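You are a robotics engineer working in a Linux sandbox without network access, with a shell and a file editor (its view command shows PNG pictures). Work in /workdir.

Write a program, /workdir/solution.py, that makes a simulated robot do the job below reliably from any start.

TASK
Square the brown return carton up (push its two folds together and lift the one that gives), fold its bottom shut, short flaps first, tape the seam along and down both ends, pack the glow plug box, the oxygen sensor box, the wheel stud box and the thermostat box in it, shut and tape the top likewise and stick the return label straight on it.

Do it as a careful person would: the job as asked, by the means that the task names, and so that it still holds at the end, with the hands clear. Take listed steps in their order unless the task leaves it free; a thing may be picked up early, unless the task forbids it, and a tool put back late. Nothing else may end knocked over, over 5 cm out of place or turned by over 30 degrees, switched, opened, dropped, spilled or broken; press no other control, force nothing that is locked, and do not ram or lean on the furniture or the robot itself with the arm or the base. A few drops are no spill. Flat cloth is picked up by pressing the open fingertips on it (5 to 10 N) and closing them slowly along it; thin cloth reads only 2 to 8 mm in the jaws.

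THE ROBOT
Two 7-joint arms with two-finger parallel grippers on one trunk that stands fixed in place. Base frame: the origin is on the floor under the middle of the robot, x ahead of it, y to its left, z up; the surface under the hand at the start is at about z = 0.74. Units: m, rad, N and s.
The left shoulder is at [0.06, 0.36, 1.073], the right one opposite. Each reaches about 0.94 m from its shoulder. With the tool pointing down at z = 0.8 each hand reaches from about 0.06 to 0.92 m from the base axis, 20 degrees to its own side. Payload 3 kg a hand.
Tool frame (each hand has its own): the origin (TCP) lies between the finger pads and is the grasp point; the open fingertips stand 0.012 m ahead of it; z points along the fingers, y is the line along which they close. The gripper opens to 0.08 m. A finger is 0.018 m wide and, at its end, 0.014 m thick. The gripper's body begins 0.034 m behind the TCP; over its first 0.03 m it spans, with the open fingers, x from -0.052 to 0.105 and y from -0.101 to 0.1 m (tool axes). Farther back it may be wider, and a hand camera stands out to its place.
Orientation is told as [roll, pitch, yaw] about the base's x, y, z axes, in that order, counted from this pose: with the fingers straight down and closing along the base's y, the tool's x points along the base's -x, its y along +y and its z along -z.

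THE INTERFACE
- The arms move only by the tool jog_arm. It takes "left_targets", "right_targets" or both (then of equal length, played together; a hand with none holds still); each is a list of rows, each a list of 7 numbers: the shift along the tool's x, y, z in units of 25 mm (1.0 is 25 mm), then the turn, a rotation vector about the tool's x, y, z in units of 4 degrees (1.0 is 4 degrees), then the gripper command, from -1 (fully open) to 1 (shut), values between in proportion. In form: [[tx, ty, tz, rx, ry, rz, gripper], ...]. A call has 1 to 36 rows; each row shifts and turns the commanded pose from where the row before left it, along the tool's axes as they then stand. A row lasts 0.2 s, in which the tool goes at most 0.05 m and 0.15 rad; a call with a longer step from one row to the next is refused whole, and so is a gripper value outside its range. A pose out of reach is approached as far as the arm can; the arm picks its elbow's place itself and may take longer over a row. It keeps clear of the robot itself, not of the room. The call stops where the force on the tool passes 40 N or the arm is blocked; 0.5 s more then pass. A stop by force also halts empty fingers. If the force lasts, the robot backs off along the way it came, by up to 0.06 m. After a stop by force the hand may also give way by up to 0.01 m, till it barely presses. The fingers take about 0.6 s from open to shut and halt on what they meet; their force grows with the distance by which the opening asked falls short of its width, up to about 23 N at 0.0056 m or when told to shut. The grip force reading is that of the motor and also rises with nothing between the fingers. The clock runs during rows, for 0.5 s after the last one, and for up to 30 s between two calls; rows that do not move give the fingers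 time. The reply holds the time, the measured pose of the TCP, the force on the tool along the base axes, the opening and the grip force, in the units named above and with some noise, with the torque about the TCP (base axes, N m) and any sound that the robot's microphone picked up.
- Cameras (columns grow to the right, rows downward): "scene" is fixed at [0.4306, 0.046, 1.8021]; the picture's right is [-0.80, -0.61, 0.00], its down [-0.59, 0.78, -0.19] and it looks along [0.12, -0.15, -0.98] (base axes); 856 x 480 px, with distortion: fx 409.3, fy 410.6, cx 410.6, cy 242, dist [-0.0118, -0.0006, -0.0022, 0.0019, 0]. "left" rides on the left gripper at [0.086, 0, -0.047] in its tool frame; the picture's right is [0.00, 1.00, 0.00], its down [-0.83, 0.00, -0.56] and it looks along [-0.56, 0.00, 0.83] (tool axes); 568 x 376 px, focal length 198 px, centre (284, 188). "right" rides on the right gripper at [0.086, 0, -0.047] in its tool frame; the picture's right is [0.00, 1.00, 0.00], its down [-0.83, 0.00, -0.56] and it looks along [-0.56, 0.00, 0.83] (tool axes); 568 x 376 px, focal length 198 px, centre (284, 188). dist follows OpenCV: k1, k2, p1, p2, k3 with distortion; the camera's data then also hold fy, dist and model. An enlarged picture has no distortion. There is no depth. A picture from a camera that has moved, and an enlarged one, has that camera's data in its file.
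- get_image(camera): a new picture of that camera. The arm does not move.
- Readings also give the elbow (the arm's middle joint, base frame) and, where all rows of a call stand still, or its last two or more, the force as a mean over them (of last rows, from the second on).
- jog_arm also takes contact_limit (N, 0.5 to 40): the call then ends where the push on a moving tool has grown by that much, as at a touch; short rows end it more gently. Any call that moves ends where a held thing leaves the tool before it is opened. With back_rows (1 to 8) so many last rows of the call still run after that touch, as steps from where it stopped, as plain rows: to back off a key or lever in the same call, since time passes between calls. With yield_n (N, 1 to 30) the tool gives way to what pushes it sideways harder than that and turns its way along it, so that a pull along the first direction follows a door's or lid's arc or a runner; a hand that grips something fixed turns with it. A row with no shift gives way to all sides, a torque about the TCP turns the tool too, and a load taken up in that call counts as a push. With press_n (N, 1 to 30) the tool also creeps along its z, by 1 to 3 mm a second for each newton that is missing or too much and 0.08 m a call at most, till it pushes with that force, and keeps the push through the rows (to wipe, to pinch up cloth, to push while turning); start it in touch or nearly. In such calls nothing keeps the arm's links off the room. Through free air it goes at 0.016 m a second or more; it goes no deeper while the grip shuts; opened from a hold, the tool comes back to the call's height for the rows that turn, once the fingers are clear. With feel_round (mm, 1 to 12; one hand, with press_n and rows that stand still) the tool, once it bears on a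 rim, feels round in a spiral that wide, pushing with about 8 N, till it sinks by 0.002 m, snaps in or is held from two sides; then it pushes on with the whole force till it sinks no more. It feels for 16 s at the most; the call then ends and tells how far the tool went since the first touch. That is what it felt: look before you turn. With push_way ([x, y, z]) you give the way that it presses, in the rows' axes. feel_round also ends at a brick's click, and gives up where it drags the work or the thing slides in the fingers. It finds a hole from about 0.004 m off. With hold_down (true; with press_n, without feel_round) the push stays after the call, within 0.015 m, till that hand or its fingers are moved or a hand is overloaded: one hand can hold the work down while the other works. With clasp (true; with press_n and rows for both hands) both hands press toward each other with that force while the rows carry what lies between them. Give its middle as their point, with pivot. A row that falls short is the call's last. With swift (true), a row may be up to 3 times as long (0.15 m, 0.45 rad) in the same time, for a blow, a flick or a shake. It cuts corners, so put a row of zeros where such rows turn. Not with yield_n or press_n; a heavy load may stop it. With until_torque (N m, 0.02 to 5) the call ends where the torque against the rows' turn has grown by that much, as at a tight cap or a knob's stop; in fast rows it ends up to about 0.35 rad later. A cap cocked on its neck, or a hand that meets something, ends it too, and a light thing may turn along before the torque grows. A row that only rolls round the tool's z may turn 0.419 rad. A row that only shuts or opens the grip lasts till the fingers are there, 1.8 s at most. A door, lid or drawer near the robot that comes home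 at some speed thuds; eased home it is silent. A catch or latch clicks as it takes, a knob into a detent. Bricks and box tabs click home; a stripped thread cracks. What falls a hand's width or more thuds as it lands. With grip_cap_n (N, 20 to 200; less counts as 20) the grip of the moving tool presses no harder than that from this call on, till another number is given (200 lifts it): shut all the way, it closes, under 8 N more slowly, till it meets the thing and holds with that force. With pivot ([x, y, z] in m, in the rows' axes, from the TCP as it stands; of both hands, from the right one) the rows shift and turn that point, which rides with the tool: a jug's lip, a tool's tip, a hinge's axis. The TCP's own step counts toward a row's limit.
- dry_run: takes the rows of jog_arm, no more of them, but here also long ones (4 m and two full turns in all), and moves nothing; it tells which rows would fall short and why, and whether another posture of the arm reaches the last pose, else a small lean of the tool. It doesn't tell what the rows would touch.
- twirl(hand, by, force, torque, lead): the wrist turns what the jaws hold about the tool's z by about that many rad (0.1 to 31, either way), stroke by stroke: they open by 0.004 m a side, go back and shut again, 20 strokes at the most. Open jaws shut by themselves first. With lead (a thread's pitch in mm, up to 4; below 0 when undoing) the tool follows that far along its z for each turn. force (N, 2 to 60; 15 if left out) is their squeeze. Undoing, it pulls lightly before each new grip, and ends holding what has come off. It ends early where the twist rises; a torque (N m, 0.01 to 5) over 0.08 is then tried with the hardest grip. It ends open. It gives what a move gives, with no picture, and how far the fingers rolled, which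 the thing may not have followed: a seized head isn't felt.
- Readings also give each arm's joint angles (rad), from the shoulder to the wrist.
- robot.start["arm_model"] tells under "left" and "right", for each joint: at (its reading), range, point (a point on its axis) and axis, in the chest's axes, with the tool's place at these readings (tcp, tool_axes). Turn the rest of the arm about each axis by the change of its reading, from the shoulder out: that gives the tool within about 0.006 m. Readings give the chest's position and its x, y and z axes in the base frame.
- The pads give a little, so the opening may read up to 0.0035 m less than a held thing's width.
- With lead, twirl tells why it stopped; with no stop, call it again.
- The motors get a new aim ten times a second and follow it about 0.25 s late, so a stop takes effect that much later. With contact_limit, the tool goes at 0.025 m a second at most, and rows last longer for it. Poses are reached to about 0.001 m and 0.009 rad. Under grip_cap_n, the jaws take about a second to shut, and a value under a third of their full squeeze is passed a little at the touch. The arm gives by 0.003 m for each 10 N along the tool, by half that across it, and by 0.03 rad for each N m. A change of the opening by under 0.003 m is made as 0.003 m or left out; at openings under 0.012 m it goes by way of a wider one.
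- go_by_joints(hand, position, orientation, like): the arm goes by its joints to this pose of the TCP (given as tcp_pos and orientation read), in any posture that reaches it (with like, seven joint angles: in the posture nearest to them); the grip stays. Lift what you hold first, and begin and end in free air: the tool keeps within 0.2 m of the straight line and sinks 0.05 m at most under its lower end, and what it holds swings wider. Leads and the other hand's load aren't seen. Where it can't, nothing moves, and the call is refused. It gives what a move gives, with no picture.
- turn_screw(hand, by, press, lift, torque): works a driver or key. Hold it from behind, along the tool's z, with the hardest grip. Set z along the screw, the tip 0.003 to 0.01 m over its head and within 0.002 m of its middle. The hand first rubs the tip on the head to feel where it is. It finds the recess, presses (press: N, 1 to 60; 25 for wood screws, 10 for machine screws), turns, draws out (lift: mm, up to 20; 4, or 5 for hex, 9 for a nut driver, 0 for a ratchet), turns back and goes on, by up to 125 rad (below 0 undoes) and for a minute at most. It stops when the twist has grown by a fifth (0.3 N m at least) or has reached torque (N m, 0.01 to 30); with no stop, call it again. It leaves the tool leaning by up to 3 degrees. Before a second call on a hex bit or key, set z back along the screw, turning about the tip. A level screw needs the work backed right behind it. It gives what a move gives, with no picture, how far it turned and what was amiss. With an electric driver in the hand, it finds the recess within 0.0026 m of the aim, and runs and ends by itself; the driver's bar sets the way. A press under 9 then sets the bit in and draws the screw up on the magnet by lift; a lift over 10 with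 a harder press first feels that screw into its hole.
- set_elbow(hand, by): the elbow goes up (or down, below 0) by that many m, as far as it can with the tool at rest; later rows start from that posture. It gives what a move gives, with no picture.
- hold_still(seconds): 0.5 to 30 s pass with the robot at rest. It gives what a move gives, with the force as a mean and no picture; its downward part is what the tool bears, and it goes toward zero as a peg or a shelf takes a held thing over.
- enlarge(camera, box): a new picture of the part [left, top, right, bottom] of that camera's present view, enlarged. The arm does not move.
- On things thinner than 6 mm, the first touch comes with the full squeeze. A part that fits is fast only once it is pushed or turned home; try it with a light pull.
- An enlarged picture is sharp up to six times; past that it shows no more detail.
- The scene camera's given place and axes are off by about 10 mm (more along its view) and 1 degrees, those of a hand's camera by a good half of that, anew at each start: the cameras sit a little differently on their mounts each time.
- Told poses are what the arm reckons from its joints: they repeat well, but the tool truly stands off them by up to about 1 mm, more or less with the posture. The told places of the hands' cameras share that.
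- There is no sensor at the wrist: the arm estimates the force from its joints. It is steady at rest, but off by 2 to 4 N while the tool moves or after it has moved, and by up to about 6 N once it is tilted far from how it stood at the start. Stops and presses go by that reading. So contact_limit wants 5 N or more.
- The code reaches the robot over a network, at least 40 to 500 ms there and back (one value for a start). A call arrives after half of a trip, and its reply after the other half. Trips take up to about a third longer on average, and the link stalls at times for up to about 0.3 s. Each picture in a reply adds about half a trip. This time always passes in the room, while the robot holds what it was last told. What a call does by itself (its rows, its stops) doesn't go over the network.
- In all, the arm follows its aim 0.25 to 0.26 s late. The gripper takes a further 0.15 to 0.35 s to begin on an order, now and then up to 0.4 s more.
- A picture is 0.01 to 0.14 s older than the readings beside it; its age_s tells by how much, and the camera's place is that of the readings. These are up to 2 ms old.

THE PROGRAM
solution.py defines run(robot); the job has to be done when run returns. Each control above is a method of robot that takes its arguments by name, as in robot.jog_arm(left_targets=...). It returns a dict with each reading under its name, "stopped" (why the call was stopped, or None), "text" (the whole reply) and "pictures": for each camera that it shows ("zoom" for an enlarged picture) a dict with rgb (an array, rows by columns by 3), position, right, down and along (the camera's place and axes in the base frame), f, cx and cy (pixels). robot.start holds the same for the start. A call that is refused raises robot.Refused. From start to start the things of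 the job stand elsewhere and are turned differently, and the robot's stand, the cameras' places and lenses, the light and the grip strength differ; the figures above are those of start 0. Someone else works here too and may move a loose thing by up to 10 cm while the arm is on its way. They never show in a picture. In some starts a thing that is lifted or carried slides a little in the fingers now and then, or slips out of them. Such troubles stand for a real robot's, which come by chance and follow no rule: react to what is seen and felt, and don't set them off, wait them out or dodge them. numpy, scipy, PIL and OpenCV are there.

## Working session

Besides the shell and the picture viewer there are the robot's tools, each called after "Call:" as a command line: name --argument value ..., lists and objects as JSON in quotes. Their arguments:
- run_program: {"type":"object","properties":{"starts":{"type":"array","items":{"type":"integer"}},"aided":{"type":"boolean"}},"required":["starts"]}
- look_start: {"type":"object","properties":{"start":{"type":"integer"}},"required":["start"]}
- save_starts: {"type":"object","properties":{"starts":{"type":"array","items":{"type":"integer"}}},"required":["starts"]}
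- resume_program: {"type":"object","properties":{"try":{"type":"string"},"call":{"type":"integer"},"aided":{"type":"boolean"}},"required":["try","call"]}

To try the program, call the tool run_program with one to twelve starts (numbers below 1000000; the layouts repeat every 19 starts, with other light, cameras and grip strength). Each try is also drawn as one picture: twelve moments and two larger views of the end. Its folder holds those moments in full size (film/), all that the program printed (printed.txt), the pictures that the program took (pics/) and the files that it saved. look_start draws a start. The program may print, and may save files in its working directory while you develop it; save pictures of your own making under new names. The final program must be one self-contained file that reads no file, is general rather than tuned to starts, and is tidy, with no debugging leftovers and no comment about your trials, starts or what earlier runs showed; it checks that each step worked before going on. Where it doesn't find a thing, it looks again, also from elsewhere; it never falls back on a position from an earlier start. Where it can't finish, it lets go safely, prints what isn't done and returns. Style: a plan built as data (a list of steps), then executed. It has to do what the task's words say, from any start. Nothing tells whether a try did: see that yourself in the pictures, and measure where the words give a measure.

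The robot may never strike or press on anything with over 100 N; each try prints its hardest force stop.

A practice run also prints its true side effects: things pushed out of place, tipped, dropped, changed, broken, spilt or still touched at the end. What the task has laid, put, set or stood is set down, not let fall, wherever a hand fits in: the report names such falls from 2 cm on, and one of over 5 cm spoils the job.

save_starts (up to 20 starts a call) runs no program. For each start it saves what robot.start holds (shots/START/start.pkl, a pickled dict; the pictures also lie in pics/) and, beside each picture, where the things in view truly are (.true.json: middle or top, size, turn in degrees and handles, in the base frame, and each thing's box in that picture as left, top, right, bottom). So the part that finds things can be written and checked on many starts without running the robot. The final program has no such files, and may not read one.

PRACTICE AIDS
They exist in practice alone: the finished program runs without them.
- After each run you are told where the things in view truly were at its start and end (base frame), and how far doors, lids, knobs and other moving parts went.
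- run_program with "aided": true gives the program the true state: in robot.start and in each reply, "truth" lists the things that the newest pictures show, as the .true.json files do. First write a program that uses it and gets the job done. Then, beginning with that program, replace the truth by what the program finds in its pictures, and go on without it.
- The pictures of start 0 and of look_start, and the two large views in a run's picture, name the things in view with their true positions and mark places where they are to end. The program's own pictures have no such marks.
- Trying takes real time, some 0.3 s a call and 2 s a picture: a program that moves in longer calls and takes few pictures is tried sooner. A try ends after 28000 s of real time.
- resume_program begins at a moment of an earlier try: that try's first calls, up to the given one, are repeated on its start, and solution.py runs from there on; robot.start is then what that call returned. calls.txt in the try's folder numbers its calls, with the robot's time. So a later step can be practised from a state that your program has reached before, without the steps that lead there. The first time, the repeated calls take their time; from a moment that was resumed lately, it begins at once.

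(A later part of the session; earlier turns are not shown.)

```bash
cd /workdir/src && cat b_1poses.py b_2room.py b_3sight.py
```

```text
# ---------------------------------------------------------------- the things and the hand poses for them

LENGTH, WIDTH, FLAP = 0.124, 0.089, 0.086
MIDDLE_TO_FLAP_END, MIDDLE_TO_SHUT = 0.136, 0.052
RIM = {'bottom': 0.1865, 'top': 0.103}
FLOOR, LID = 0.004, 0.106
SHIFT, LONG_PITCH = 0.10, -22
CARRYING = {'left': 0.26, 'right': 0.38}
BOXES = {'glow plug box': (0.100, 0.042, 0.028), 'oxygen sensor box': (0.090, 0.050, 0.045),
         'wheel stud box': (0.050, 0.060, 0.040), 'thermostat box': (0.056, 0.056, 0.050)}
Berth = namedtuple('Berth', 'pitch off_centre x y roll')
BERTHS = {'glow plug box': Berth(22, 0.0, 0.008, 0.061, 30), 'oxygen sensor box': Berth(9, 0.0, -0.006, -0.062, -25),
          'wheel stud box': Berth(12, 0.014, -0.009, 0.003, 0), 'thermostat box': Berth(22, -0.016, 0.029, 0.003, 0)}
PUSHING = ((2, 0.015), (3, 0.015), (4, 0.015), (6, 0.012), (8, 0.009), (12, 0.006), (16, 0.004))
LIFTING = ((22, 0.003), (30, 0.002), (40, 0.001), (50, 0), (60, 0), (70, 0), (80, 0), (88, 0, 0.01), (95, 0, 0.012))
GENTLE, FIRM, TAPE_FORCE = 20, 200, 9
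ANY_GRASP = ((0, 0.0), (20, 0.0), (0, 0.01), (0, -0.01))
SPLAY = {'short': dict(left=85, right=85), 'long': dict(left=100, right=78)}
GUN_PARTS = ((0.036, 0.009, (0.108, 0.066, 0.058)), (0.036, 0.009, (0.066, 0.108, 0.058)),
             (-0.088, -0.017, (0.13, 0.03, 0.045)), (0.115, -0.04, (0.08, 0.05, 0.056)))
ROLLER, HANDLE, ROLLER_RADIUS = np.array([0.1415, -0.0505, 0.0]), np.array([-0.050, -0.017, -0.002]), 0.012
SHOWINGS = [dict(left=(0.66, 0.12, 0.2), right=(0.52, -0.38, 0.2)), dict(left=(0.52, 0.08, 0.2), right=(0.66, -0.38, 0.2)),
            dict(left=(0.66, 0.1, 0.4), right=(0.66, -0.35, 0.4))]
GUN_GRASP = upright(0, -20)
WAY_TO_TAPING = [[-0.2, 0.0, 0.0, 2.0, 0.0, 1.15, -0.2], [-1.03, -0.09, 0.95, 2.09, -0.62, 1.24, -0.65],
                 [-1.8, -0.2, 1.83, 2.19, -1.2, 1.3, -1.11], [-1.83, 1.15, 1.49, 2.23, -1.85, -0.02, -2.02]]


def sin(degrees):
    return np.sin(degrees * D)


def cos(degrees):
    return np.cos(degrees * D)


def edge_pose(blank, hand, y, z, lean):
    """Shut fingers across the blank's length, their inner edge at (y, z), leaning outward."""
    R = upright(-90 * SIDE[hand], -lean)
    return blank.tips(np.array([0, y, z]) + R[:, 0] * 0.009, R, 0.0)


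def sliding_pose(blank, hand, z, lean):
    """Shut fingers on the flat carton; to reach farther the left hand leans toward its shoulder."""
    if hand == 'left' and lean:
        return blank.tips([-0.03, 0.06, z + 0.009 * sin(lean)], upright(135, lean), 0.0)
    return blank.tips([0, -0.1 + 0.1 * SIDE[hand], z], upright(-90 * SIDE[hand], 2), 0.0)


def squaring_poses(blank, angle, squeeze=0.0, below=0.008):
    """Both hands at the folds when the end walls have risen by the angle."""
    shift = -SHIFT * np.clip((angle - 20) / 60, 0, 1)
    lean, z = np.interp(angle, [55, 75], [2, 8]), np.interp(angle, [55, 70], [0.0033, 0.007])
    block = np.array([0.040 * cos(lean) - 0.058 * sin(lean), z + 0.058 * cos(lean) + 0.040 * sin(lean)])
    give = max(0, block[0] + 0.004 / sin(angle) - (block[1] - 0.004) / np.tan(angle * D)) if angle > 30 else 0
    left = edge_pose(blank, 'left', 0.121 + give - squeeze + shift, z, lean)
    right = edge_pose(blank, 'right', -0.122 - 0.17 * cos(angle) - 0.002 * sin(angle) + squeeze + shift,
                      0.004 + 0.17 * sin(angle) - below, np.interp(angle, [70, 95], [0, 10]))
    return left, right


def hook_pose(blank, angle, press):
    """The right hand on the risen fold: fingertips on the end wall, the gripper's body on the top wall."""
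    lean = min(angle - 105, 20)
    rise = min(0.058 * cos(lean) - 0.022 * sin(lean), 0.058 * cos(lean) - 0.043 * sin(lean))
    z = 0.008 + 0.17 * sin(angle) - rise - press
    return edge_pose(blank, 'right', -0.12 - 0.004 / sin(angle) - (z - 0.004) / np.tan(angle * D) - SHIFT, z, -lean)


def clasp_pose(hand, off):
    """Fingertips on an end wall of the standing carton, or off it by so much, from the carton's middle."""
    side, lean = SIDE[hand], 86
    R = turn(EY * -35 * D) @ axes([0, -side * sin(lean), -cos(lean)], side * EX)
    return Pose([-0.055, side * (LENGTH + off), 0.015] - R[:, 2] * TIP, R, 0.03)


def pinch_pose(gap, back=0.0):
    """The left hand on the left short flap of the lying carton, or back from it by so much, from the carton's middle."""
    return Pose([-0.125 - back, LENGTH - 0.002, 0.012], upright(180, 70), gap)


def rolled_pose(carton, middle, roll, pose):
    """Where a pose on the carton gets to when the carton's middle is at that height and it has rolled away from the robot."""
    R = turn(EY * roll * D)
    return carton.pose(UP * middle + R @ pose.p, R @ pose.R, pose.gap)


def flap_pose(carton, hand, kind, rim, angle, radius, lean, gap=OPEN, face=1, along=0.0, pitch=0.0):
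    """The hand's inner finger on a flap at this angle (0 upright, 90 shut), on its outer face or (face -1) its inner."""
    side = SIDE[hand]
    out = side * EY if kind == 'short' else -side * EX
    hinge = out * (LENGTH - 0.002) + UP * (rim - 0.0035) if kind == 'short' else out * (WIDTH - 0.002) + UP * rim + EY * along
    up, normal = UP * cos(angle) - out * sin(angle), face * (out * cos(angle) + UP * sin(angle))
    across = out * cos(lean) - UP * sin(lean)
    R = axes(-UP * cos(lean) - out * sin(lean), across * (side if kind == 'short' else -1)) @ turn(EY * pitch * D)
    finger = hinge + up * radius + normal * (0.002 + 0.007 * abs(normal @ across) + 0.009 * abs(normal @ R[:, 0]))
    overhang = (FLAP - radius) * max(0.0, sin(-angle - lean)) * (face > 0)
    return carton.tips(finger + across * (gap / 2 + 0.007 + overhang), R, gap)


def folding_pose(carton, hand, kind, rim, angle, aside=-0.009):
    """A hand that folds a flap in; it leans outward to get under one that is bent out."""
    radius = np.interp(angle, [0, 90, 130], [0.057, 0.044, 0.036])
    stretch = np.interp(carton.o[0], [0.57, 0.65], [0, 1])
    under, over = (18, 29) if kind == 'short' else (27, 29 + 13 * stretch) if hand == 'left' else (12 - 9 * stretch, 29 - 13 * stretch)
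    lean = np.interp(angle, [-30, 50], [under if rim == RIM['top'] else 5, over])
    return flap_pose(carton, hand, kind, rim, angle, radius, lean, np.interp(angle, [-30, 0], [0.0, OPEN]),
                     along=aside * SIDE[hand], pitch=LONG_PITCH * (kind == 'long'))


def keeper_pose(carton, z):
    """The left hand with its body across both short top flaps at that height, and its shut fingers between them."""
    return carton.pose([-0.056, 0, z - 0.034], upright(0, -3), 0.0)


def splay_pose(carton, hand, kind, angle):
    return flap_pose(carton, hand, kind, RIM['top'], angle, 0.062, np.interp(angle, [-50, 0], [0, 12]),
                     np.interp(angle, [-60, -20], [0.036, OPEN]), face=-1, along=-0.009 * SIDE[hand], pitch=LONG_PITCH * (kind == 'long'))


def seam_pose(carton, z, y=0.06, lean=25):
    """An open hand with one fingertip on each side of the seam, leaning to the left or, below 0, to the right."""
    return carton.tips([0, y, z + 0.009 * sin(abs(lean))], upright(90 if lean < 0 else -90, -abs(lean)), OPEN)


def gun_pose(carton, y, z, tilt):
    """The right hand when the gun's roller is at (y, z) over the seam and its handle tilts to the left."""
    head, side = -(cos(tilt) * UP + sin(tilt) * EY), sin(tilt) * UP - cos(tilt) * EY
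    G = np.column_stack([head, side, np.cross(head, side)])
    return carton.pose(np.array([0, y, z]) + G @ (HANDLE - ROLLER), G @ GUN_GRASP, 0.0)


def box_grasps(box, pitch, off_centre):
    """The ways to take a box from above, with the opening to come in with."""
    length, width, height = box.size
    return [box.frame.shifted(0, 0, yaw).pose([-off_centre, 0, height - 0.001], upright(0, pitch), min(OPEN, across + 0.02))
            for yaw, across in ((0, width), (90, length), (180, width), (270, length)) if across < 0.07]


def inside_pose(carton, x, y, z, pitch, roll=0.0, gap=None):
    """The left hand in the open carton, its camera on the far side; a positive roll raises its left end."""
    return carton.pose([x, y, z], turn(EX * roll * D) @ upright(180, pitch), gap)


def label_pose(label, x, z, gap, tilt=40):
    """Fingers that close in the upright plane of the label's length, their tips at (x, z)."""
    return label.tips([x, 0, z], axes([cos(tilt), 0, -sin(tilt)], UP), gap)


def dab_pose(label, x, y, z, gap=0.0):
    """The right hand's fingertips on a spot of the label, leaning away from the hand that holds it."""
    return label.tips([x, y, z + 0.009 * sin(22)], upright(180, -22), gap)


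def showing_pose(hand, eye, x, y, height):
    """Shut fingers held side-on to a camera, at that height on its line of sight to a spot of the table."""
    spot = np.array([x, y, TABLE])
    sight = axes(spot - eye, -SIDE[hand] * EY)
    fingers = sight[:, 2] * cos(65) + sight[:, 1] * sin(65)
    return Pose(spot + sight[:, 2] * height / sight[2, 2], axes(fingers, sight[:, 0]), 0.0)


# ---------------------------------------------------------------- room for the hands

def lattice(xs, ys, zs):
    return np.stack(np.meshgrid(xs, ys, zs), -1).reshape(-1, 3)


PALM = np.vstack([lattice([-0.022, 0.022], np.linspace(-0.101, 0.101, 11), [-0.034, -0.06, -0.09]),
                  lattice([-0.056, -0.04], [-0.03, 0, 0.03], [-0.046, -0.085]),
                  lattice([0.045, 0.072, 0.09, 0.111], [-0.022, 0, 0.022], [-0.049, -0.086]),
                  lattice([-0.045, 0, 0.045], [-0.045, 0, 0.045], [-0.12, -0.16, -0.2])])


def hand_points(pose):
    """Points on the outside of a hand."""
    half = pose.gap / 2
    fingers = [lattice([-0.009, 0.009], [-half - thick, half + thick], [z]) for z, thick in ((TIP, 0.014), (-0.008, 0.018), (-0.025, 0.026))]
    return np.vstack([PALM] + fingers) @ pose.R.T + pose.p


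class Block:
    """Something box-shaped that stands on the table, perhaps leaning along its x by so much for each metre of height."""

    def __init__(self, frame, size, lean=0.0):
        self.frame, self.size, self.lean = frame, np.array(size, float), lean

    def distance(self, points):
        """How far the nearest of the points is from it; below 0 when one is inside."""
        local = self.frame.local(points)
        out = np.abs(local - local[:, 2:] * self.lean * EX) - self.size * [0.5, 0.5, 1]
        return (np.linalg.norm(np.maximum(out, 0), axis=1) + np.minimum(out.max(axis=1), 0)).min()

    def corners(self):
        return self.frame.place(lattice([-0.5, 0.5], [-0.5, 0.5], [0, 1]) * self.size)

    def outline(self):
        """Points round its foot."""
        points = lattice(np.linspace(-0.5, 0.5, 9), np.linspace(-0.5, 0.5, 9), [0])
        return self.frame.place(points[np.abs(points).max(axis=1) > 0.49] * self.size)

    def gap_to(self, other):
        return min(self.distance(other.outline()), other.distance(self.outline()))


def clearance(poses, blocks):
    """The least room that the hand has at any of the poses."""
    points = np.vstack([hand_points(pose) for pose in poses])
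    return min((block.distance(points) for block in blocks), default=1.0)

# ---------------------------------------------------------------- cameras

class View:
    """A picture with its camera, whose told place and axes are corrected by a shift and a turn."""

    def __init__(self, picture, correction):
        self.rgb = picture['rgb']
        told = np.column_stack([picture['right'], picture['down'], picture['along']])
        self.eye, self.R = picture['position'] + told @ correction[:3], told @ turn(correction[3:])
        self.focal = np.array([picture['f'], picture.get('fy', picture['f'])])
        self.centre = np.array([picture['cx'], picture['cy']]) - 0.5
        self.lens = picture.get('dist', np.zeros(5))
        self.size = np.array(self.rgb.shape[1::-1])

    def pixels(self, points):
        seen = (points - self.eye) @ self.R
        x, y = (np.clip(seen[..., k] / np.maximum(seen[..., 2], 1e-3), -1.6, 1.6) for k in (0, 1))
        (k1, k2, p1, p2, k3), r2 = self.lens, x * x + y * y
        swell = 1 + r2 * (k1 + r2 * (k2 + r2 * k3)) + 2 * (p1 * y + p2 * x)
        return np.stack([x * swell + p2 * r2, y * swell + p1 * r2], axis=-1) * self.focal + self.centre

    def shows(self, points):
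        pixels = self.pixels(points)
        return ((pixels >= 0) & (pixels <= self.size - 1)).all(axis=-1)

    def sample(self, points):
        """The colours at a grid of points."""
        return cv2.remap(self.rgb, self.pixels(points).astype(np.float32), None, cv2.INTER_LINEAR).astype(np.float32)


def grid(origin, along, across, reach, cell):
    """A square grid of points about the origin."""
    ticks = np.arange(-round(reach / cell), round(reach / cell) + 1) * cell
    return origin + ticks[:, None, None] * along + ticks[None, :, None] * across


PAD = [(0, 12), (8.3, 12), (8.3, -4.5), (0, -4.5)]
FINGER = [(8.3, 12), (13.2, 12), (13.2, -4.5), (21, -15), (14.5, -15), (7.5, -4.5), (8.3, -4.5)]


def find_fingers(view, pose, face, sides, off):
    """Looks for the black pads in their white fingers on one face of the hand: a point, its pixel and how well they match."""
    cell, half = 0.0004, 55
    pattern = np.zeros((2 * half + 1,) * 2, np.float32)
    for side in sides:
        for shape, shade in ((PAD, -1), (FINGER, 1)):
            cv2.fillPoly(pattern, [np.int32((np.array(shape) * [side, 1] * 0.001 / cell + half) * 16)], shade, shift=4)
    counted = np.where(pattern != 0, 1, 0.4 * cv2.dilate(np.abs(pattern), np.ones((13, 1)))).astype(np.float32)
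    point = pose.p + pose.R @ [0.0075 * face, off, -0.001]
    points = grid(point, pose.R[:, 2], pose.R[:, 1], 0.04 if off else 0.08, cell)
    shades = np.log(view.sample(points).mean(axis=2) + 20)
    match = np.nan_to_num(cv2.matchTemplate(shades, pattern, cv2.TM_CCOEFF_NORMED, mask=counted), posinf=0)
    match *= view.shows(points)[half:-half, half:-half]
    row, column = np.unravel_index(match.argmax(), match.shape)
    return point, view.pixels(points[row + half, column + half]), match.max()


def camera_correction(sightings, shift, tilt, noise):
    """The shift and turn of a camera that bring points onto the pixels where they were seen."""
    def misses(correction):
        views = [View(picture, correction) for picture, _, _ in sightings]
        off = [(view.pixels(point) - pixel) / view.focal * np.linalg.norm(point - view.eye) / noise for view, (_, point, pixel) in zip(views, sightings)]
        return np.r_[np.ravel(off), correction[:3] / shift, correction[3:] / (tilt * D)]
    rough = least_squares(misses, np.zeros(6), x_scale=0.01, loss='soft_l1', f_scale=3).x
    fit = least_squares(misses, rough, x_scale=0.01, loss='cauchy', f_scale=4)
    return fit.x, np.linalg.norm(fit.fun[:-6].reshape(-1, 2), axis=1) * noise


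Colour = namedtuple('Colour', 'hue spread strength')
COLOURS = {'glow plug box': Colour(-140, 25, 0.3), 'oxygen sensor box': Colour(122, 23, 0.33), 'wheel stud box': Colour(-46, 16, 0.72),
           'thermostat box': Colour(-78, 10, 0.7), 'red': Colour(-7, 14, 0.65), 'board': Colour(-55, 17, 0.33)}


def tints(rgb):
    """The logarithms of red and of blue over green."""
    shades = np.log(rgb + 4)
    return shades[..., ::2] - shades[..., 1:2]


class Map:
    """A view redrawn from above, as it falls on a level over the table; its colours count from the table's."""

    def __init__(self, view, middle, height, reach, cell):
        self.eye, self.cell = view.eye, cell
        self.points = grid(np.array([middle[0], middle[1], TABLE + height]), EX, EY, reach, cell)
        self.shown = view.shows(self.points)
        strip = lattice(np.linspace(0.55, 0.8, 26), np.linspace(-0.7, 0.3, 101), [TABLE])[None]
        table = view.sample(strip)[view.shows(strip)]
        table = table[np.linalg.norm(tints(table), axis=1) < 0.25]
        table = np.median(table, axis=0) if len(table) > 50 else np.full(3, np.median(view.rgb))
        rgb = cv2.GaussianBlur(view.sample(self.points), (0, 0), 0.7)
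        self.tint, self.light = tints(rgb) - tints(table), rgb.mean(axis=2) / table.mean()
        self.strength = np.linalg.norm(self.tint, axis=2)

    def coloured(self, name, strictness=1.0):
        colour = COLOURS[name]
        hue = np.arctan2(self.tint[..., 1], self.tint[..., 0]) / D
        return (np.abs(wrap(hue - colour.hue)) < colour.spread) & (self.strength > colour.strength * strictness) & self.shown

    def smoothed(self, mask, how, width):
        brush = cv2.getStructuringElement(cv2.MORPH_ELLIPSE, (2 * round(width / self.cell / 2) + 1,) * 2)
        return cv2.morphologyEx(np.uint8(mask), how, brush) > 0

    def patches(self, mask, least, convex=False):
        """The connected parts of a mask that have at least that area, with their holes filled, the largest first."""
        found = cv2.findContours(np.uint8(mask), cv2.RETR_EXTERNAL, cv2.CHAIN_APPROX_SIMPLE)[0]
        found = sorted((c for c in found if cv2.contourArea(c) * self.cell ** 2 > least), key=cv2.contourArea, reverse=True)
        return [cv2.fillPoly(np.zeros(mask.shape, np.uint8), [cv2.convexHull(c) if convex else c], 1) > 0 for c in found]

    def rectangle(self, patch):
        """The middle of the rectangle round a patch and the heading of its long side."""
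        (x, y), (a, b), yaw = cv2.minAreaRect(np.float32(self.points[patch][:, :2]))
        return x, y, yaw + 90 * (b > a)

    def draw(self, parts):
        """The cells that convex parts, each given by its corners, would cover."""
        mask, corner = np.zeros(self.shown.shape, np.uint8), self.points[0, 0]
        for part in parts:
            spots = self.eye + (part - self.eye) * (corner[2] - self.eye[2]) / np.minimum(part[:, 2:] - self.eye[2], -0.01)
            cv2.fillConvexPoly(mask, cv2.convexHull(np.int32((spots - corner)[:, 1::-1] / self.cell * 16)), 1, shift=4)
        return mask

    def fit(self, patch, shape, guess, steps):
        """The values that make a shape cover the patch best, and the share that both then have in common."""
        seen, shown = np.uint8(patch & self.shown), np.uint8(self.shown)

        def misfit(values):
            drawn = self.draw(shape(*values)) & shown
            return 1 - cv2.countNonZero(drawn & seen) / max(1, cv2.countNonZero(drawn | seen))

        values = np.array(guess, float)
        for scale in (1, 0.4, -0.2):
            simplex = np.vstack([values, values + np.diag(steps) * scale])
            values = minimize(misfit, values, method='Nelder-Mead', options=dict(initial_simplex=simplex, xatol=1, fatol=3e-5)).x
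        return values, 1 - misfit(values)
```

```bash
cd /workdir/src && cat b_4finders.py c_1survey.py c_2layout.py
```

```text
# ---------------------------------------------------------------- finding the things

BLANK = lattice([-0.136, 0.136], [-0.29, 0.12], [0, 0.01])
LABEL = lattice([-0.057, 0.057], [-0.038, 0.038], [0])
FEEDER_HEIGHT = 0.075
HUB = np.array([0.0375, 0.0095, 0.054])
GUN_RED = [HUB + 0.037 * np.column_stack([cos(np.arange(0, 360, 15)), sin(np.arange(0, 360, 15)), np.zeros(24)]),
           lattice([-0.151, -0.025], [-0.028, -0.006], [0.016, 0.039])]
WHOLE_TABLE = (0.65, -0.15), 0.75


def rigid(*parts):
    """The shape of parts that lie at some place and heading."""
    return lambda x, y, yaw: [Frame((x, y), yaw).place(part) for part in parts]


def best_of(findings, least):
    share, found = max(findings, key=lambda finding: finding[0], default=(0, None))
    return found if share > least else None


def spots_of(view, height, least, most, pick):
    """The middles of the patches of about the right area that pick marks anywhere on the table."""
    chart = Map(view, WHOLE_TABLE[0], height, WHOLE_TABLE[1], 0.0025)
    return [chart.points[patch].mean(axis=0) for patch in chart.patches(pick(chart), least) if patch.sum() * chart.cell ** 2 < most]


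def paper(chart):
    return chart.smoothed((chart.light > 1.45) & (chart.strength < 0.3), cv2.MORPH_CLOSE, 0.005)


def box_colour(name, strictness=1.0):
    return lambda chart: chart.smoothed(chart.smoothed(chart.coloured(name, strictness), cv2.MORPH_OPEN, 0.002), cv2.MORPH_CLOSE, 0.016)


def find_box(view, name, near, floor=0.0, least=0.85, strictness=1.0):
    """The box near a spot, on whichever face it lies; if it does not stand out, its colour is taken more strictly."""
    chart, findings = Map(view, near, floor + 0.04, 0.11, 0.0006), []
    length, width, height = BOXES[name]
    patches = chart.patches(box_colour(name, strictness)(chart), 0.0009, convex=True)
    chart.shown &= ~chart.smoothed(paper(chart) | chart.coloured('red'), cv2.MORPH_DILATE, 0.003)
    for patch in patches:
        x, y, yaw = chart.rectangle(patch)
        for favour, size in ((0.06, (length, width, height)), (0, (length, height, width)), (0, (width, height, length))):
            shape = rigid(lattice([-0.5, 0.5], [-0.5, 0.5], [0, 1]) * size + UP * floor)
            for quarter in (0, 90) if size[0] < 0.07 else (0,):
                values, share = chart.fit(patch, shape, (x, y, yaw + quarter), (0.004, 0.004, 6))
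                if view.shows(shape(*values)[0]).all():
                    findings.append((share + favour, Block(Frame(values, values[2]), size)))
    return best_of(findings, least) or (find_box(view, name, near, floor, least, strictness + 0.2) if strictness < 1.5 else None)


def bare_board(chart):
    return chart.smoothed(chart.smoothed(chart.coloured('board') & (chart.strength < 0.7), cv2.MORPH_CLOSE, 0.012), cv2.MORPH_OPEN, 0.012)


def find_blank(view, near):
    """The flat carton near a spot, its origin in the middle of its left long wall."""
    chart, findings = Map(view, near, 0.01, 0.33, 0.001), []
    for patch in chart.patches(bare_board(chart), 0.05):
        x, y, yaw = chart.rectangle(patch)
        guess = Frame((x, y), wrap(yaw - 90, 180)).shifted(0, -BLANK[:, 1].mean())
        values, share = chart.fit(patch, rigid(BLANK), (*guess.o[:2], guess.yaw), (0.008, 0.008, 3))
        findings.append((share, Frame(values, values[2])))
    return best_of(findings, 0.85)


def find_label(view, near, height=FEEDER_HEIGHT):
    """The label near a spot, its x along its length."""
    chart, findings = Map(view, near, height, 0.12, 0.0006), []
    for patch in chart.patches(paper(chart), 0.005):
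        patch = chart.smoothed(patch, cv2.MORPH_OPEN, 0.012)
        if patch.any():
            values, share = chart.fit(patch, rigid(LABEL + UP * height), chart.rectangle(patch), (0.003, 0.003, 3))
            findings.append((share, Frame(values, wrap(values[2], 180))))
    return best_of(findings, 0.88)


def find_label_on_feeder(view, near):
    label = find_label(view, near)
    if label is None:
        return None
    chart = Map(view, label.at(0.072, 0), FEEDER_HEIGHT, 0.006, 0.002)
    return label if np.median(chart.light) < 0.8 and np.median(chart.strength) < 0.3 else None


def hub_spots(view):
    def hub(chart):
        return chart.smoothed(chart.smoothed(chart.coloured('red'), cv2.MORPH_CLOSE, 0.008), cv2.MORPH_OPEN, 0.056)
    return spots_of(view, HUB[2], 0.002, 0.007, hub)


def find_gun(view, near):
    """The tape gun whose red hub is near a spot."""
    chart = Map(view, near, HUB[2], 0.22, 0.001)
    red, shape = chart.smoothed(chart.coloured('red'), cv2.MORPH_CLOSE, 0.004), rigid(*GUN_RED)
    guesses = [(*Frame(near, yaw).at(*-HUB)[:2], yaw) for yaw in range(-180, 180, 5)]
    guess = max(guesses, key=lambda values: (chart.draw(shape(*values)) & red).sum())
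    red &= chart.smoothed(chart.draw(shape(*guess)), cv2.MORPH_DILATE, 0.03)
    values, share = chart.fit(red, shape, guess, (0.004, 0.004, 3))
    gun = Frame(values, values[2])
    return gun if share > 0.75 and view.shows(np.array([gun.at(*HUB), gun.at(-0.09, -0.017, 0.04)])).all() else None


def find_poster(view):
    """The large sheet that leans back at the far side of the table."""
    chart = Map(view, WHOLE_TABLE[0], 0, WHOLE_TABLE[1], 0.0025)
    ahead = (chart.points[..., 0] > 0.6) & (np.abs(chart.points[..., 1] + 0.25) < 0.5)
    for patch in chart.patches(chart.smoothed(paper(chart), cv2.MORPH_OPEN, 0.005) & ahead, 0.015)[:1]:
        points = chart.points[patch]
        left, right = (points[np.argmin(points @ [1, -0.6 * side, 0])] for side in SIDE.values())
        foot = Frame((left + right) / 2, np.arctan2(right[0] - left[0], left[1] - right[1]) / D)
        return Block(foot.shifted(0.1, 0), (0.2, np.linalg.norm(left - right), 0.28), lean=0.38)


def find_table(view):
    """How near the table's top comes and how far to the left it goes."""
    chart = Map(view, WHOLE_TABLE[0], 0, WHOLE_TABLE[1], 0.005)
    x, y = chart.points[:, 0, 0], chart.points[0, :, 1]
    warm = np.clip(chart.tint @ [1, -1] - 0.09, -0.09, 0.09) * (chart.shown & (chart.strength < 0.3) & (chart.light < 1.5)) + 0.001
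    front = x[np.argmax(np.cumsum(warm[:, np.abs(y + 0.15) < 0.4].sum(axis=1))[x < 0.7])]
    left = y[np.argmin(np.cumsum(warm[(x > front) & (x < front + 0.3)].sum(axis=0)))]
    return front, left


def lying_shape(ahead):
    """The carton on its side, open toward the robot, its top face shifted to the left by skew."""
    def shape(x, y, yaw, skew):
        corners = lattice([-MIDDLE_TO_FLAP_END, ahead], [-LENGTH, LENGTH], [0, 2 * WIDTH])
        return [Frame((x, y), yaw).place(corners + (corners[:, 2:] / WIDTH - 1) * skew * EY)]
    return shape, ()


def standing_shape(end, *flaps):
    """The standing carton with its left, right, near and far flap at about these angles, its far wall shifted to the left by skew."""
    rim, play = RIM[end], np.where(np.array(flaps) < 20, 30, 10)

    def shape(x, y, yaw, skew, *angles):
        parts = [lattice([-WIDTH, WIDTH], [-LENGTH, LENGTH], [0, rim])]
        for out, angle in zip((EY, -EY, -EX, EX), np.clip(angles, flaps - play, flaps + play)):
            hinge = (out + np.outer([-1, 1], np.cross(UP, out))) * [WIDTH - 0.006, LENGTH - 0.006, 0] + out * 0.005 + UP * (rim - 0.002)
            parts.append(np.vstack([hinge, hinge + FLAP * (UP * cos(angle) - out * sin(angle))]))
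        return [Frame((x, y), yaw).place(part + part[:, :1] / WIDTH * skew * EY) for part in parts]
    return shape, flaps


STATES = {'tube': lying_shape(MIDDLE_TO_FLAP_END), 'bottom open': standing_shape('bottom', 0, 0, 0, 0),
          'bottom half shut': standing_shape('bottom', 90, 90, 0, 0), 'bottom folded': standing_shape('bottom', 90, 90, 50, 50),
          'bottom taped': standing_shape('bottom', 90, 90, 90, 90), 'on its side': lying_shape(MIDDLE_TO_SHUT),
          'top open': standing_shape('top', 0, 0, 0, 0), 'top wide open': standing_shape('top', -45, -45, -53, -41),
          'top half shut': standing_shape('top', 60, 60, -53, -41), 'top folded': standing_shape('top', 90, 90, 50, 50),
          'top taped': standing_shape('top', 90, 90, 90, 90)}


def find_carton(view, near, shape, flaps, others):
    """The carton in some shape near a frame: its frame, how well the shape fits, its skew and the angles of its flaps."""
    chart = Map(view, near.o, 0.15, 0.36, 0.0015)
    board = chart.smoothed(chart.smoothed(chart.coloured('board'), cv2.MORPH_CLOSE, 0.006), cv2.MORPH_OPEN, 0.003)
    chart.shown &= ~chart.smoothed(chart.draw([block.corners() for block in others]), cv2.MORPH_DILATE, 0.008)
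    for hull in chart.patches(board & chart.shown, 0.015, convex=True)[:1]:
        board |= chart.smoothed(hull, cv2.MORPH_DILATE, 0.004) & chart.smoothed(board | (chart.light < 0.5), cv2.MORPH_CLOSE, 0.006) & (chart.light < 0.6)
    for patch in chart.patches(board & chart.shown, 0.025)[:1]:
        drawn = chart.draw(shape(*near.o[:2], near.yaw, 0, *flaps)) > 0
        x, y, _ = near.o + chart.points[patch].mean(axis=0) - chart.points[drawn].mean(axis=0)
        values, share = chart.fit(patch, shape, (x, y, near.yaw, 0, *flaps), (0.006, 0.006, 4, 0.004) + (8,) * len(flaps))
        return Frame(values, values[2]), share, values[3], values[4:]
    return near, 0.0, 0.0, flaps


# ---------------------------------------------------------------- looking round

LOOKOUTS = {'left': ((0.55, 0.3), (0.7, 0.1), (0.45, 0.0), (0.6, -0.2)), 'right': ((0.6, -0.55), (0.6, -0.3), (0.65, -0.7), (0.6, 0.0))}


class Job:
    """The robot and what is known about the things so far."""

    def __init__(self, robot):
        self.robot, self.arms = robot, Arms(robot)
        self.corrections = {camera: np.zeros(6) for camera in ('scene', *SIDE)}
        self.overview = self.front = self.left_end = self.poster = self.label = self.gun = None
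        self.blank = self.blank_goal = self.station = self.lying_place = self.carton = None
        self.state = 'flat'
        self.boxes, self.packed, self.taken_from = {}, {}, {}

    def fixtures(self):
        """What has to stay where it is."""
        blocks = [Block(self.label.shifted(0.026, 0), (0.12, 0.118, FEEDER_HEIGHT)), Block(self.label, (0.114, 0.076, FEEDER_HEIGHT))]
        blocks += [Block(self.gun.shifted(x, y), size) for x, y, size in GUN_PARTS]
        return blocks + [self.poster] * bool(self.poster)

    def things(self, *but):
        return self.fixtures() + [box for name, box in self.boxes.items() if name not in but]


def park(job, *hands):
    away = [hand for hand in hands or SIDE if np.linalg.norm(job.arms.aim[hand].p - PARK[hand].p) > 0.01]
    if away:
        job.arms.travel(0.36, **{hand: PARK[hand] for hand in away})


def look(job, camera):
    return View(job.robot.get_image(camera=camera)['pictures'][camera], job.corrections[camera])


def enlarged(job, spot, reach):
    """An enlarged picture of the scene about a spot, or the plain one if the spot is out of view."""
    view = job.overview
    if not view.shows(spot):
        return job.robot.get_image(camera='scene')['pictures']['scene']
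    middle, half = view.pixels(spot), view.focal * reach / ((spot - view.eye) @ view.R[:, 2])
    box = np.clip([middle - half, middle + half], 0, view.size)
    return job.robot.enlarge(camera='scene', box=[int(v) for v in box.ravel()])['pictures']['zoom']


def close_up(job, spot, reach):
    return View(enlarged(job, spot, reach), job.corrections['scene'])


def calibrate(job):
    """Shows the fingers to the cameras, to learn how those sit on their mounts."""
    arms, sightings = job.arms, {camera: [] for camera in job.corrections}

    def sight(camera, picture, hand, *which):
        point, pixel, match = find_fingers(View(picture, np.zeros(6)), arms.pose(hand), *which)
        if match > 0.6:
            sightings[camera].append((picture, point, pixel))

    def sight_own_fingers():
        for hand in SIDE:
            picture = job.robot.get_image(camera=hand)['pictures'][hand]
            for side in (1, -1):
                sight(hand, picture, hand, 1, (side,), side * arms.gap(hand) / 2)

    job.overview = look(job, 'scene')
    sight_own_fingers()
    for spots in SHOWINGS:
        arms.travel(0.26, **{hand: showing_pose(hand, job.overview.eye, *spot) for hand, spot in spots.items()})
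        for hand in SIDE:
            sight('scene', enlarged(job, arms.pose(hand).p, 0.085), hand, -1, (1, -1), 0)
    arms.straighten(*SIDE)
    sight_own_fingers()
    park(job)
    sight_own_fingers()
    for camera, seen in sightings.items():
        if len(seen) >= 4:
            job.corrections[camera], misses = camera_correction(seen, *((0.01, 1, 0.0006) if camera == 'scene' else (0.006, 0.5, 0.0003)))
            log(camera, 'misses', np.round(misses * 1000, 1))
        if len(seen) < 4 or np.median(misses) > 0.003:
            raise Trouble(f'the {camera} camera does not make out the fingers')


def locate(job, name, hand, last, spots, find, reach):
    """Looks for a thing, first nearest to where it last was, and with the hand's camera if the scene does not show it."""
    park(job)
    for lookout in (None, *LOOKOUTS[hand]):
        if lookout:
            job.arms.travel(0.34, **{hand: Pose([*lookout, TABLE + 0.34], upright(0, 20), OPEN)})
        view = look(job, hand if lookout else 'scene')
        for spot in sorted(spots(view), key=lambda spot: np.linalg.norm(spot[:2] - (last.o[:2] if last else LOOKOUTS[hand][0]))):
            found = find(view if lookout else close_up(job, spot, reach), spot)
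            if found:
                check(job, name, found, lookout)
                return found
    raise Trouble(f'the {name} is nowhere to be seen')


def locate_box(job, name):
    last = job.boxes[name].frame if name in job.boxes else None
    job.boxes[name] = locate(job, name, 'left', last, lambda view: spots_of(view, 0.04, 0.0007, 0.009, box_colour(name)),
                             lambda view, spot: find_box(view, name, spot), 0.1)


def locate_label(job):
    job.label = locate(job, 'return label', 'left', job.label, lambda view: spots_of(view, FEEDER_HEIGHT, 0.005, 0.012, paper),
                       find_label_on_feeder, 0.12)


def locate_gun(job):
    job.gun = locate(job, 'tape gun', 'right', job.gun, hub_spots, find_gun, 0.22)


def locate_blank(job):
    job.blank = locate(job, 'flat carton', 'right', job.blank, lambda view: spots_of(view, 0.01, 0.05, 0.2, bare_board), find_blank, 0.3)


def survey(job):
    park(job)
    job.overview = look(job, 'scene')
    (job.front, job.left_end), job.poster = find_table(job.overview), find_poster(job.overview)
    locate_blank(job)
    locate_label(job)
    for name in BOXES:
        locate_box(job, name)
    locate_gun(job)


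def agree(one, other, period=360):
    return np.linalg.norm(one.o - other.o) < 0.008 and abs(wrap(one.yaw - other.yaw, period)) < 7


def notice_changes(job):
    """Looks anew for whatever is no longer where it was."""
    park(job)
    view = look(job, 'scene')
    for name, box in job.boxes.items():
        seen = find_box(view, name, box.frame.o, least=0.7)
        if view.shows(box.corners()).all() and not (seen and agree(seen.frame, box.frame, 90)):
            log('changed', name)
            locate_box(job, name)
    for seen in filter(None, [find_gun(view, spot) for spot in hub_spots(view)]):
        if not agree(seen, job.gun):
            log('changed gun')
            job.gun = seen


def see_carton(job, state):
    """Finds the carton, which should be in that state now."""
    if state == 'flat':
        return locate_blank(job)
    park(job)
    for lookout in (False, True):
        if lookout:
            job.arms.travel(0.42, right=job.carton.pose([0.03, 0, 0.45], upright(0, 25), OPEN))
        view = look(job, 'right') if lookout else close_up(job, job.carton.at(0, 0, 0.12), 0.33)
        carton, share, skew, angles = find_carton(view, job.carton, *STATES[state], job.things())
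        check_carton(job, state, carton, share, skew, angles)
        if share > 0.9 and abs(skew) < 0.014:
            job.carton, job.state = carton, state
            return
    raise Trouble('the carton does not have the shape that it should')


# ---------------------------------------------------------------- where to work

ORIGIN = Frame((0, 0), 0)
STATION_X, STATION_Y = (0.485, 0.645), (-0.25, -0.15)


def sheet(x0, x1, y0, y1, z):
    return lattice(np.linspace(x0, x1, 12), np.linspace(y0, y1, 16), [z])


def low_points(poses, *more):
    """The points of the hands at these poses about the origin, and more, that are low enough to meet something."""
    points = np.vstack([ORIGIN.local(hand_points(pose)) for pose in poses] + list(more))
    return points[(points[:, 2] < 0.11) | (points[:, 0] > 0.15)]


def squaring_sweep():
    poses = [pose for stage in ((2, -0.008), (30,), (60,), (95,)) for pose in squaring_poses(ORIGIN, *stage)]
    poses += [rolled_pose(ORIGIN.shifted(0, -SHIFT - 0.01), WIDTH, 0, pinch_pose(0.05, back)) for back in (0, 0.04)]
    return low_points(poses, sheet(-0.14, 0.14, -0.315, 0.135, 0))


def station_sweep():
    rim, poses = RIM['top'], []
    for hand in SIDE:
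        poses += [rolled_pose(ORIGIN, MIDDLE_TO_FLAP_END, 0, clasp_pose(hand, off)) for off in (0, 0.02)]
        poses += [splay_pose(ORIGIN, hand, kind, -SPLAY[kind][hand]) for kind in SPLAY]
        poses += [folding_pose(ORIGIN, hand, kind, rim, angle) for kind in SPLAY for angle in (-60, -30, 0, 30)]
    poses += [gun_pose(ORIGIN, LENGTH + y, rim + z, 70) for y, z in ((0.006, -0.045), (0.03, -0.045), (0.07, 0))]
    gun = sheet(-0.03, 0.03, LENGTH, LENGTH + 0.2, rim - 0.06)
    return low_points(poses, gun, sheet(-0.1, 0.1, -0.135, 0.135, 0), sheet(-0.175, 0.175, -0.21, 0.21, rim - 0.015))


def laying_sweep():
    poses = [rolled_pose(ORIGIN, WIDTH + off, 90, clasp_pose(hand, off)) for hand in SIDE for off in (0, 0.012)]
    poses += [rolled_pose(ORIGIN, WIDTH, 0, pinch_pose(0.05, back)) for back in (0, 0.04)]
    return low_points(poses, sheet(-0.14, 0.06, -0.135, 0.135, 0))


def room_for(points, blocks):
    return min(block.distance(points) for block in blocks)


def in_the_way(job, points):
    return [name for name, box in job.boxes.items() if box.distance(points) < 0.014]


def sliding_sweep(blank, goal):
    return np.vstack([blank.toward(goal, share).place(sheet(-0.136, 0.136, -0.29, 0.12, 0)) for share in (0.25, 0.5, 0.75)])


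def rolling_sweep(goal, station):
    tube = goal.shifted(0, -SHIFT - 0.01)
    return np.vstack([tube.toward(station.shifted(-0.1, 0), share).place(sheet(-0.14, 0.14, -0.13, 0.13, 0)) for share in (0.3, 0.6)])


def crowding(lying):
    """How much too near the left wrist comes to the right arm's foot when it takes the lying carton there."""
    return max(0, 0.21 - np.linalg.norm((lying.at(-0.36, LENGTH) - SHOULDER['right'])[:2]))


def choose_station(job):
    """The spot for the standing carton: in reach of both arms, well on the table and clear of the fixtures."""
    sweep, fixtures = station_sweep(), job.fixtures()

    def merit(station):
        points = station.place(sweep)
        far = np.linalg.norm((station.o - SHOULDER['left'])[:2])
        return (min(room_for(points, fixtures), 0.025) - 2 * max(0, far - 0.775) - 2 * max(0, job.front + 0.125 - station.o[0])
                - 0.06 * np.linalg.norm(station.o[:2] - [0.58, -0.2]) - 0.001 * len(in_the_way(job, points)))

    spots = lattice(np.linspace(*STATION_X, 17), np.linspace(*STATION_Y, 9), [0])
    return max((Frame(spot, np.interp(spot[0], [0.48, 0.55, 0.6, 0.65], [4, 8, 8, 6])) for spot in spots), key=merit)


def choose_lying_place(job):
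    """The spot near the station where the carton rests halfway through being turned over."""
    sweep, fixtures = laying_sweep(), job.fixtures()

    def merit(place):
        return (min(room_for(place.place(sweep), fixtures), 0.022) - max(0, job.front + 0.1 - place.o[0]) - crowding(place)
                - 0.05 * np.linalg.norm(job.station.local(place.o) - [0.03, 0, 0]) - 0.0002 * abs(place.yaw - job.station.yaw))

    offsets = lattice(np.linspace(-0.03, 0.06, 7), np.linspace(-0.04, 0.06, 6), [-15, -10, -5, 0, 5, 10])
    return max((job.station.shifted(*offset) for offset in offsets), key=merit)


def choose_blank_goal(job):
    """The spot near the station where there is room to square the carton up."""
    sweep, fixtures = squaring_sweep(), job.fixtures()

    def merit(goal):
        points = np.vstack([goal.place(sweep), rolling_sweep(goal, job.station)])
        room = min(room_for(points, fixtures), room_for(sliding_sweep(job.blank, goal), fixtures) + 0.015, 0.022)
        reach = reach_room('left', squaring_poses(goal, 95)[0])
        off = job.station.local(goal.o)[:2] - [0.01, 0.09]
        return (room - max(0, 0.02 - reach) - max(0, job.front + 0.11 - goal.at(0, -0.1)[0]) - crowding(goal.shifted(0, -SHIFT))
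                - 0.05 * np.linalg.norm(off) - 0.0002 * abs(goal.yaw - job.station.yaw) - 0.002 * len(in_the_way(job, points)))

    offsets = lattice(np.linspace(-0.09, 0.09, 10), np.linspace(-0.04, 0.18, 12), [-20, -15, -10, -5, 0, 5, 10])
    return max((job.station.shifted(*offset) for offset in offsets), key=merit)


def lay_out_work(job):
    job.station = choose_station(job)
    job.blank_goal, job.lying_place = choose_blank_goal(job), choose_lying_place(job)
    log('station', np.round(job.station.o[:2], 3), 'goal', np.round(job.station.local(job.blank_goal.o)[:2], 2), round(job.blank_goal.yaw), 'lying', np.round(job.station.local(job.lying_place.o)[:2], 2), round(job.lying_place.yaw))


def whole_sweep(job):
    """All the room that the work on the carton still needs."""
    sweeps = [job.station.place(station_sweep()), job.lying_place.place(laying_sweep())]
    if job.state in ('flat', 'tube'):
        sweeps += [job.blank_goal.place(squaring_sweep()), sliding_sweep(job.blank, job.blank_goal), rolling_sweep(job.blank_goal, job.station)]
    return np.vstack(sweeps)


def open_carton(frame):
    return [Block(frame, (2 * WIDTH, 0.38, 0.17)), Block(frame, (0.32, 2 * LENGTH, 0.17))]


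def grasp_merit(grasp, others):
    if wrist_room('left', grasp) < 15 or reach_room('left', grasp) < 0.01:
        return -1.0
    return min(clearance([grasp, grasp.raised(0.02)], others), 0.012) + 1e-5 * wrist_room('left', grasp)


def best_grasp(box, others, *styles):
    """The grasp of a box that leaves the most room to the others, and that room."""
    grasps = [grasp for style in styles for grasp in box_grasps(box, *style)]
    merits = [grasp_merit(grasp, others) for grasp in grasps]
    return grasps[int(np.argmax(merits))], max(merits)


def free_spot(job, name, grasp, sweep):
    """A place near a box where it is out of the way and can be taken up again, and the hand's pose there."""
    box, others = job.boxes[name], job.things(name)
    spots = lattice(np.arange(max(job.front + 0.065, 0.33), 0.9, 0.02), np.arange(-0.1, job.left_end - 0.055, 0.02), [0, 45, -45, 90, -90])
    for x, y, yaw in sorted(spots, key=lambda spot: np.linalg.norm(spot[:2] - box.frame.o[:2]) + 0.0005 * abs(spot[2])):
        there = Block(Frame((x, y), box.frame.yaw + yaw), box.size)
        if x > job.front + 0.42 or min(there.gap_to(other) for other in others) < 0.035 or there.distance(sweep) < 0.028:
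            continue
        pose = there.frame.pose(box.frame.local(grasp.p), box.frame.R.T @ grasp.R, grasp.gap)
        if grasp_merit(pose, others) > 0.008 and best_grasp(there, others + open_carton(job.station), BERTHS[name][:2])[1] > 0.008:
            return there, pose
    raise Trouble(f'there is no free place for the {name}')


def next_to_move(job, sweep):
    """The box to move next, if any is in the way or stands too close to be taken for packing."""
    names = list(job.boxes)
    cramped = [name for k, name in enumerate(names)
               if best_grasp(job.boxes[name], job.things(*names[:k + 1]) + open_carton(job.station), BERTHS[name][:2])[1] < 0.005]
    wanted = in_the_way(job, sweep) + cramped
    if not wanted:
        return None
    room = {name: best_grasp(box, job.things(name), *ANY_GRASP)[1] for name, box in job.boxes.items()}
    name = max(wanted, key=lambda name: (min(room[name], 0.005), job.boxes[name].frame.o[1]))
    if room[name] < 0.003:
        neighbours = [other for other in names if other != name and room[other] > 0.003 and job.boxes[other].gap_to(job.boxes[name]) < 0.06]
        return min(neighbours, key=lambda other: job.boxes[other].gap_to(job.boxes[name]), default=name)
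    return name
```

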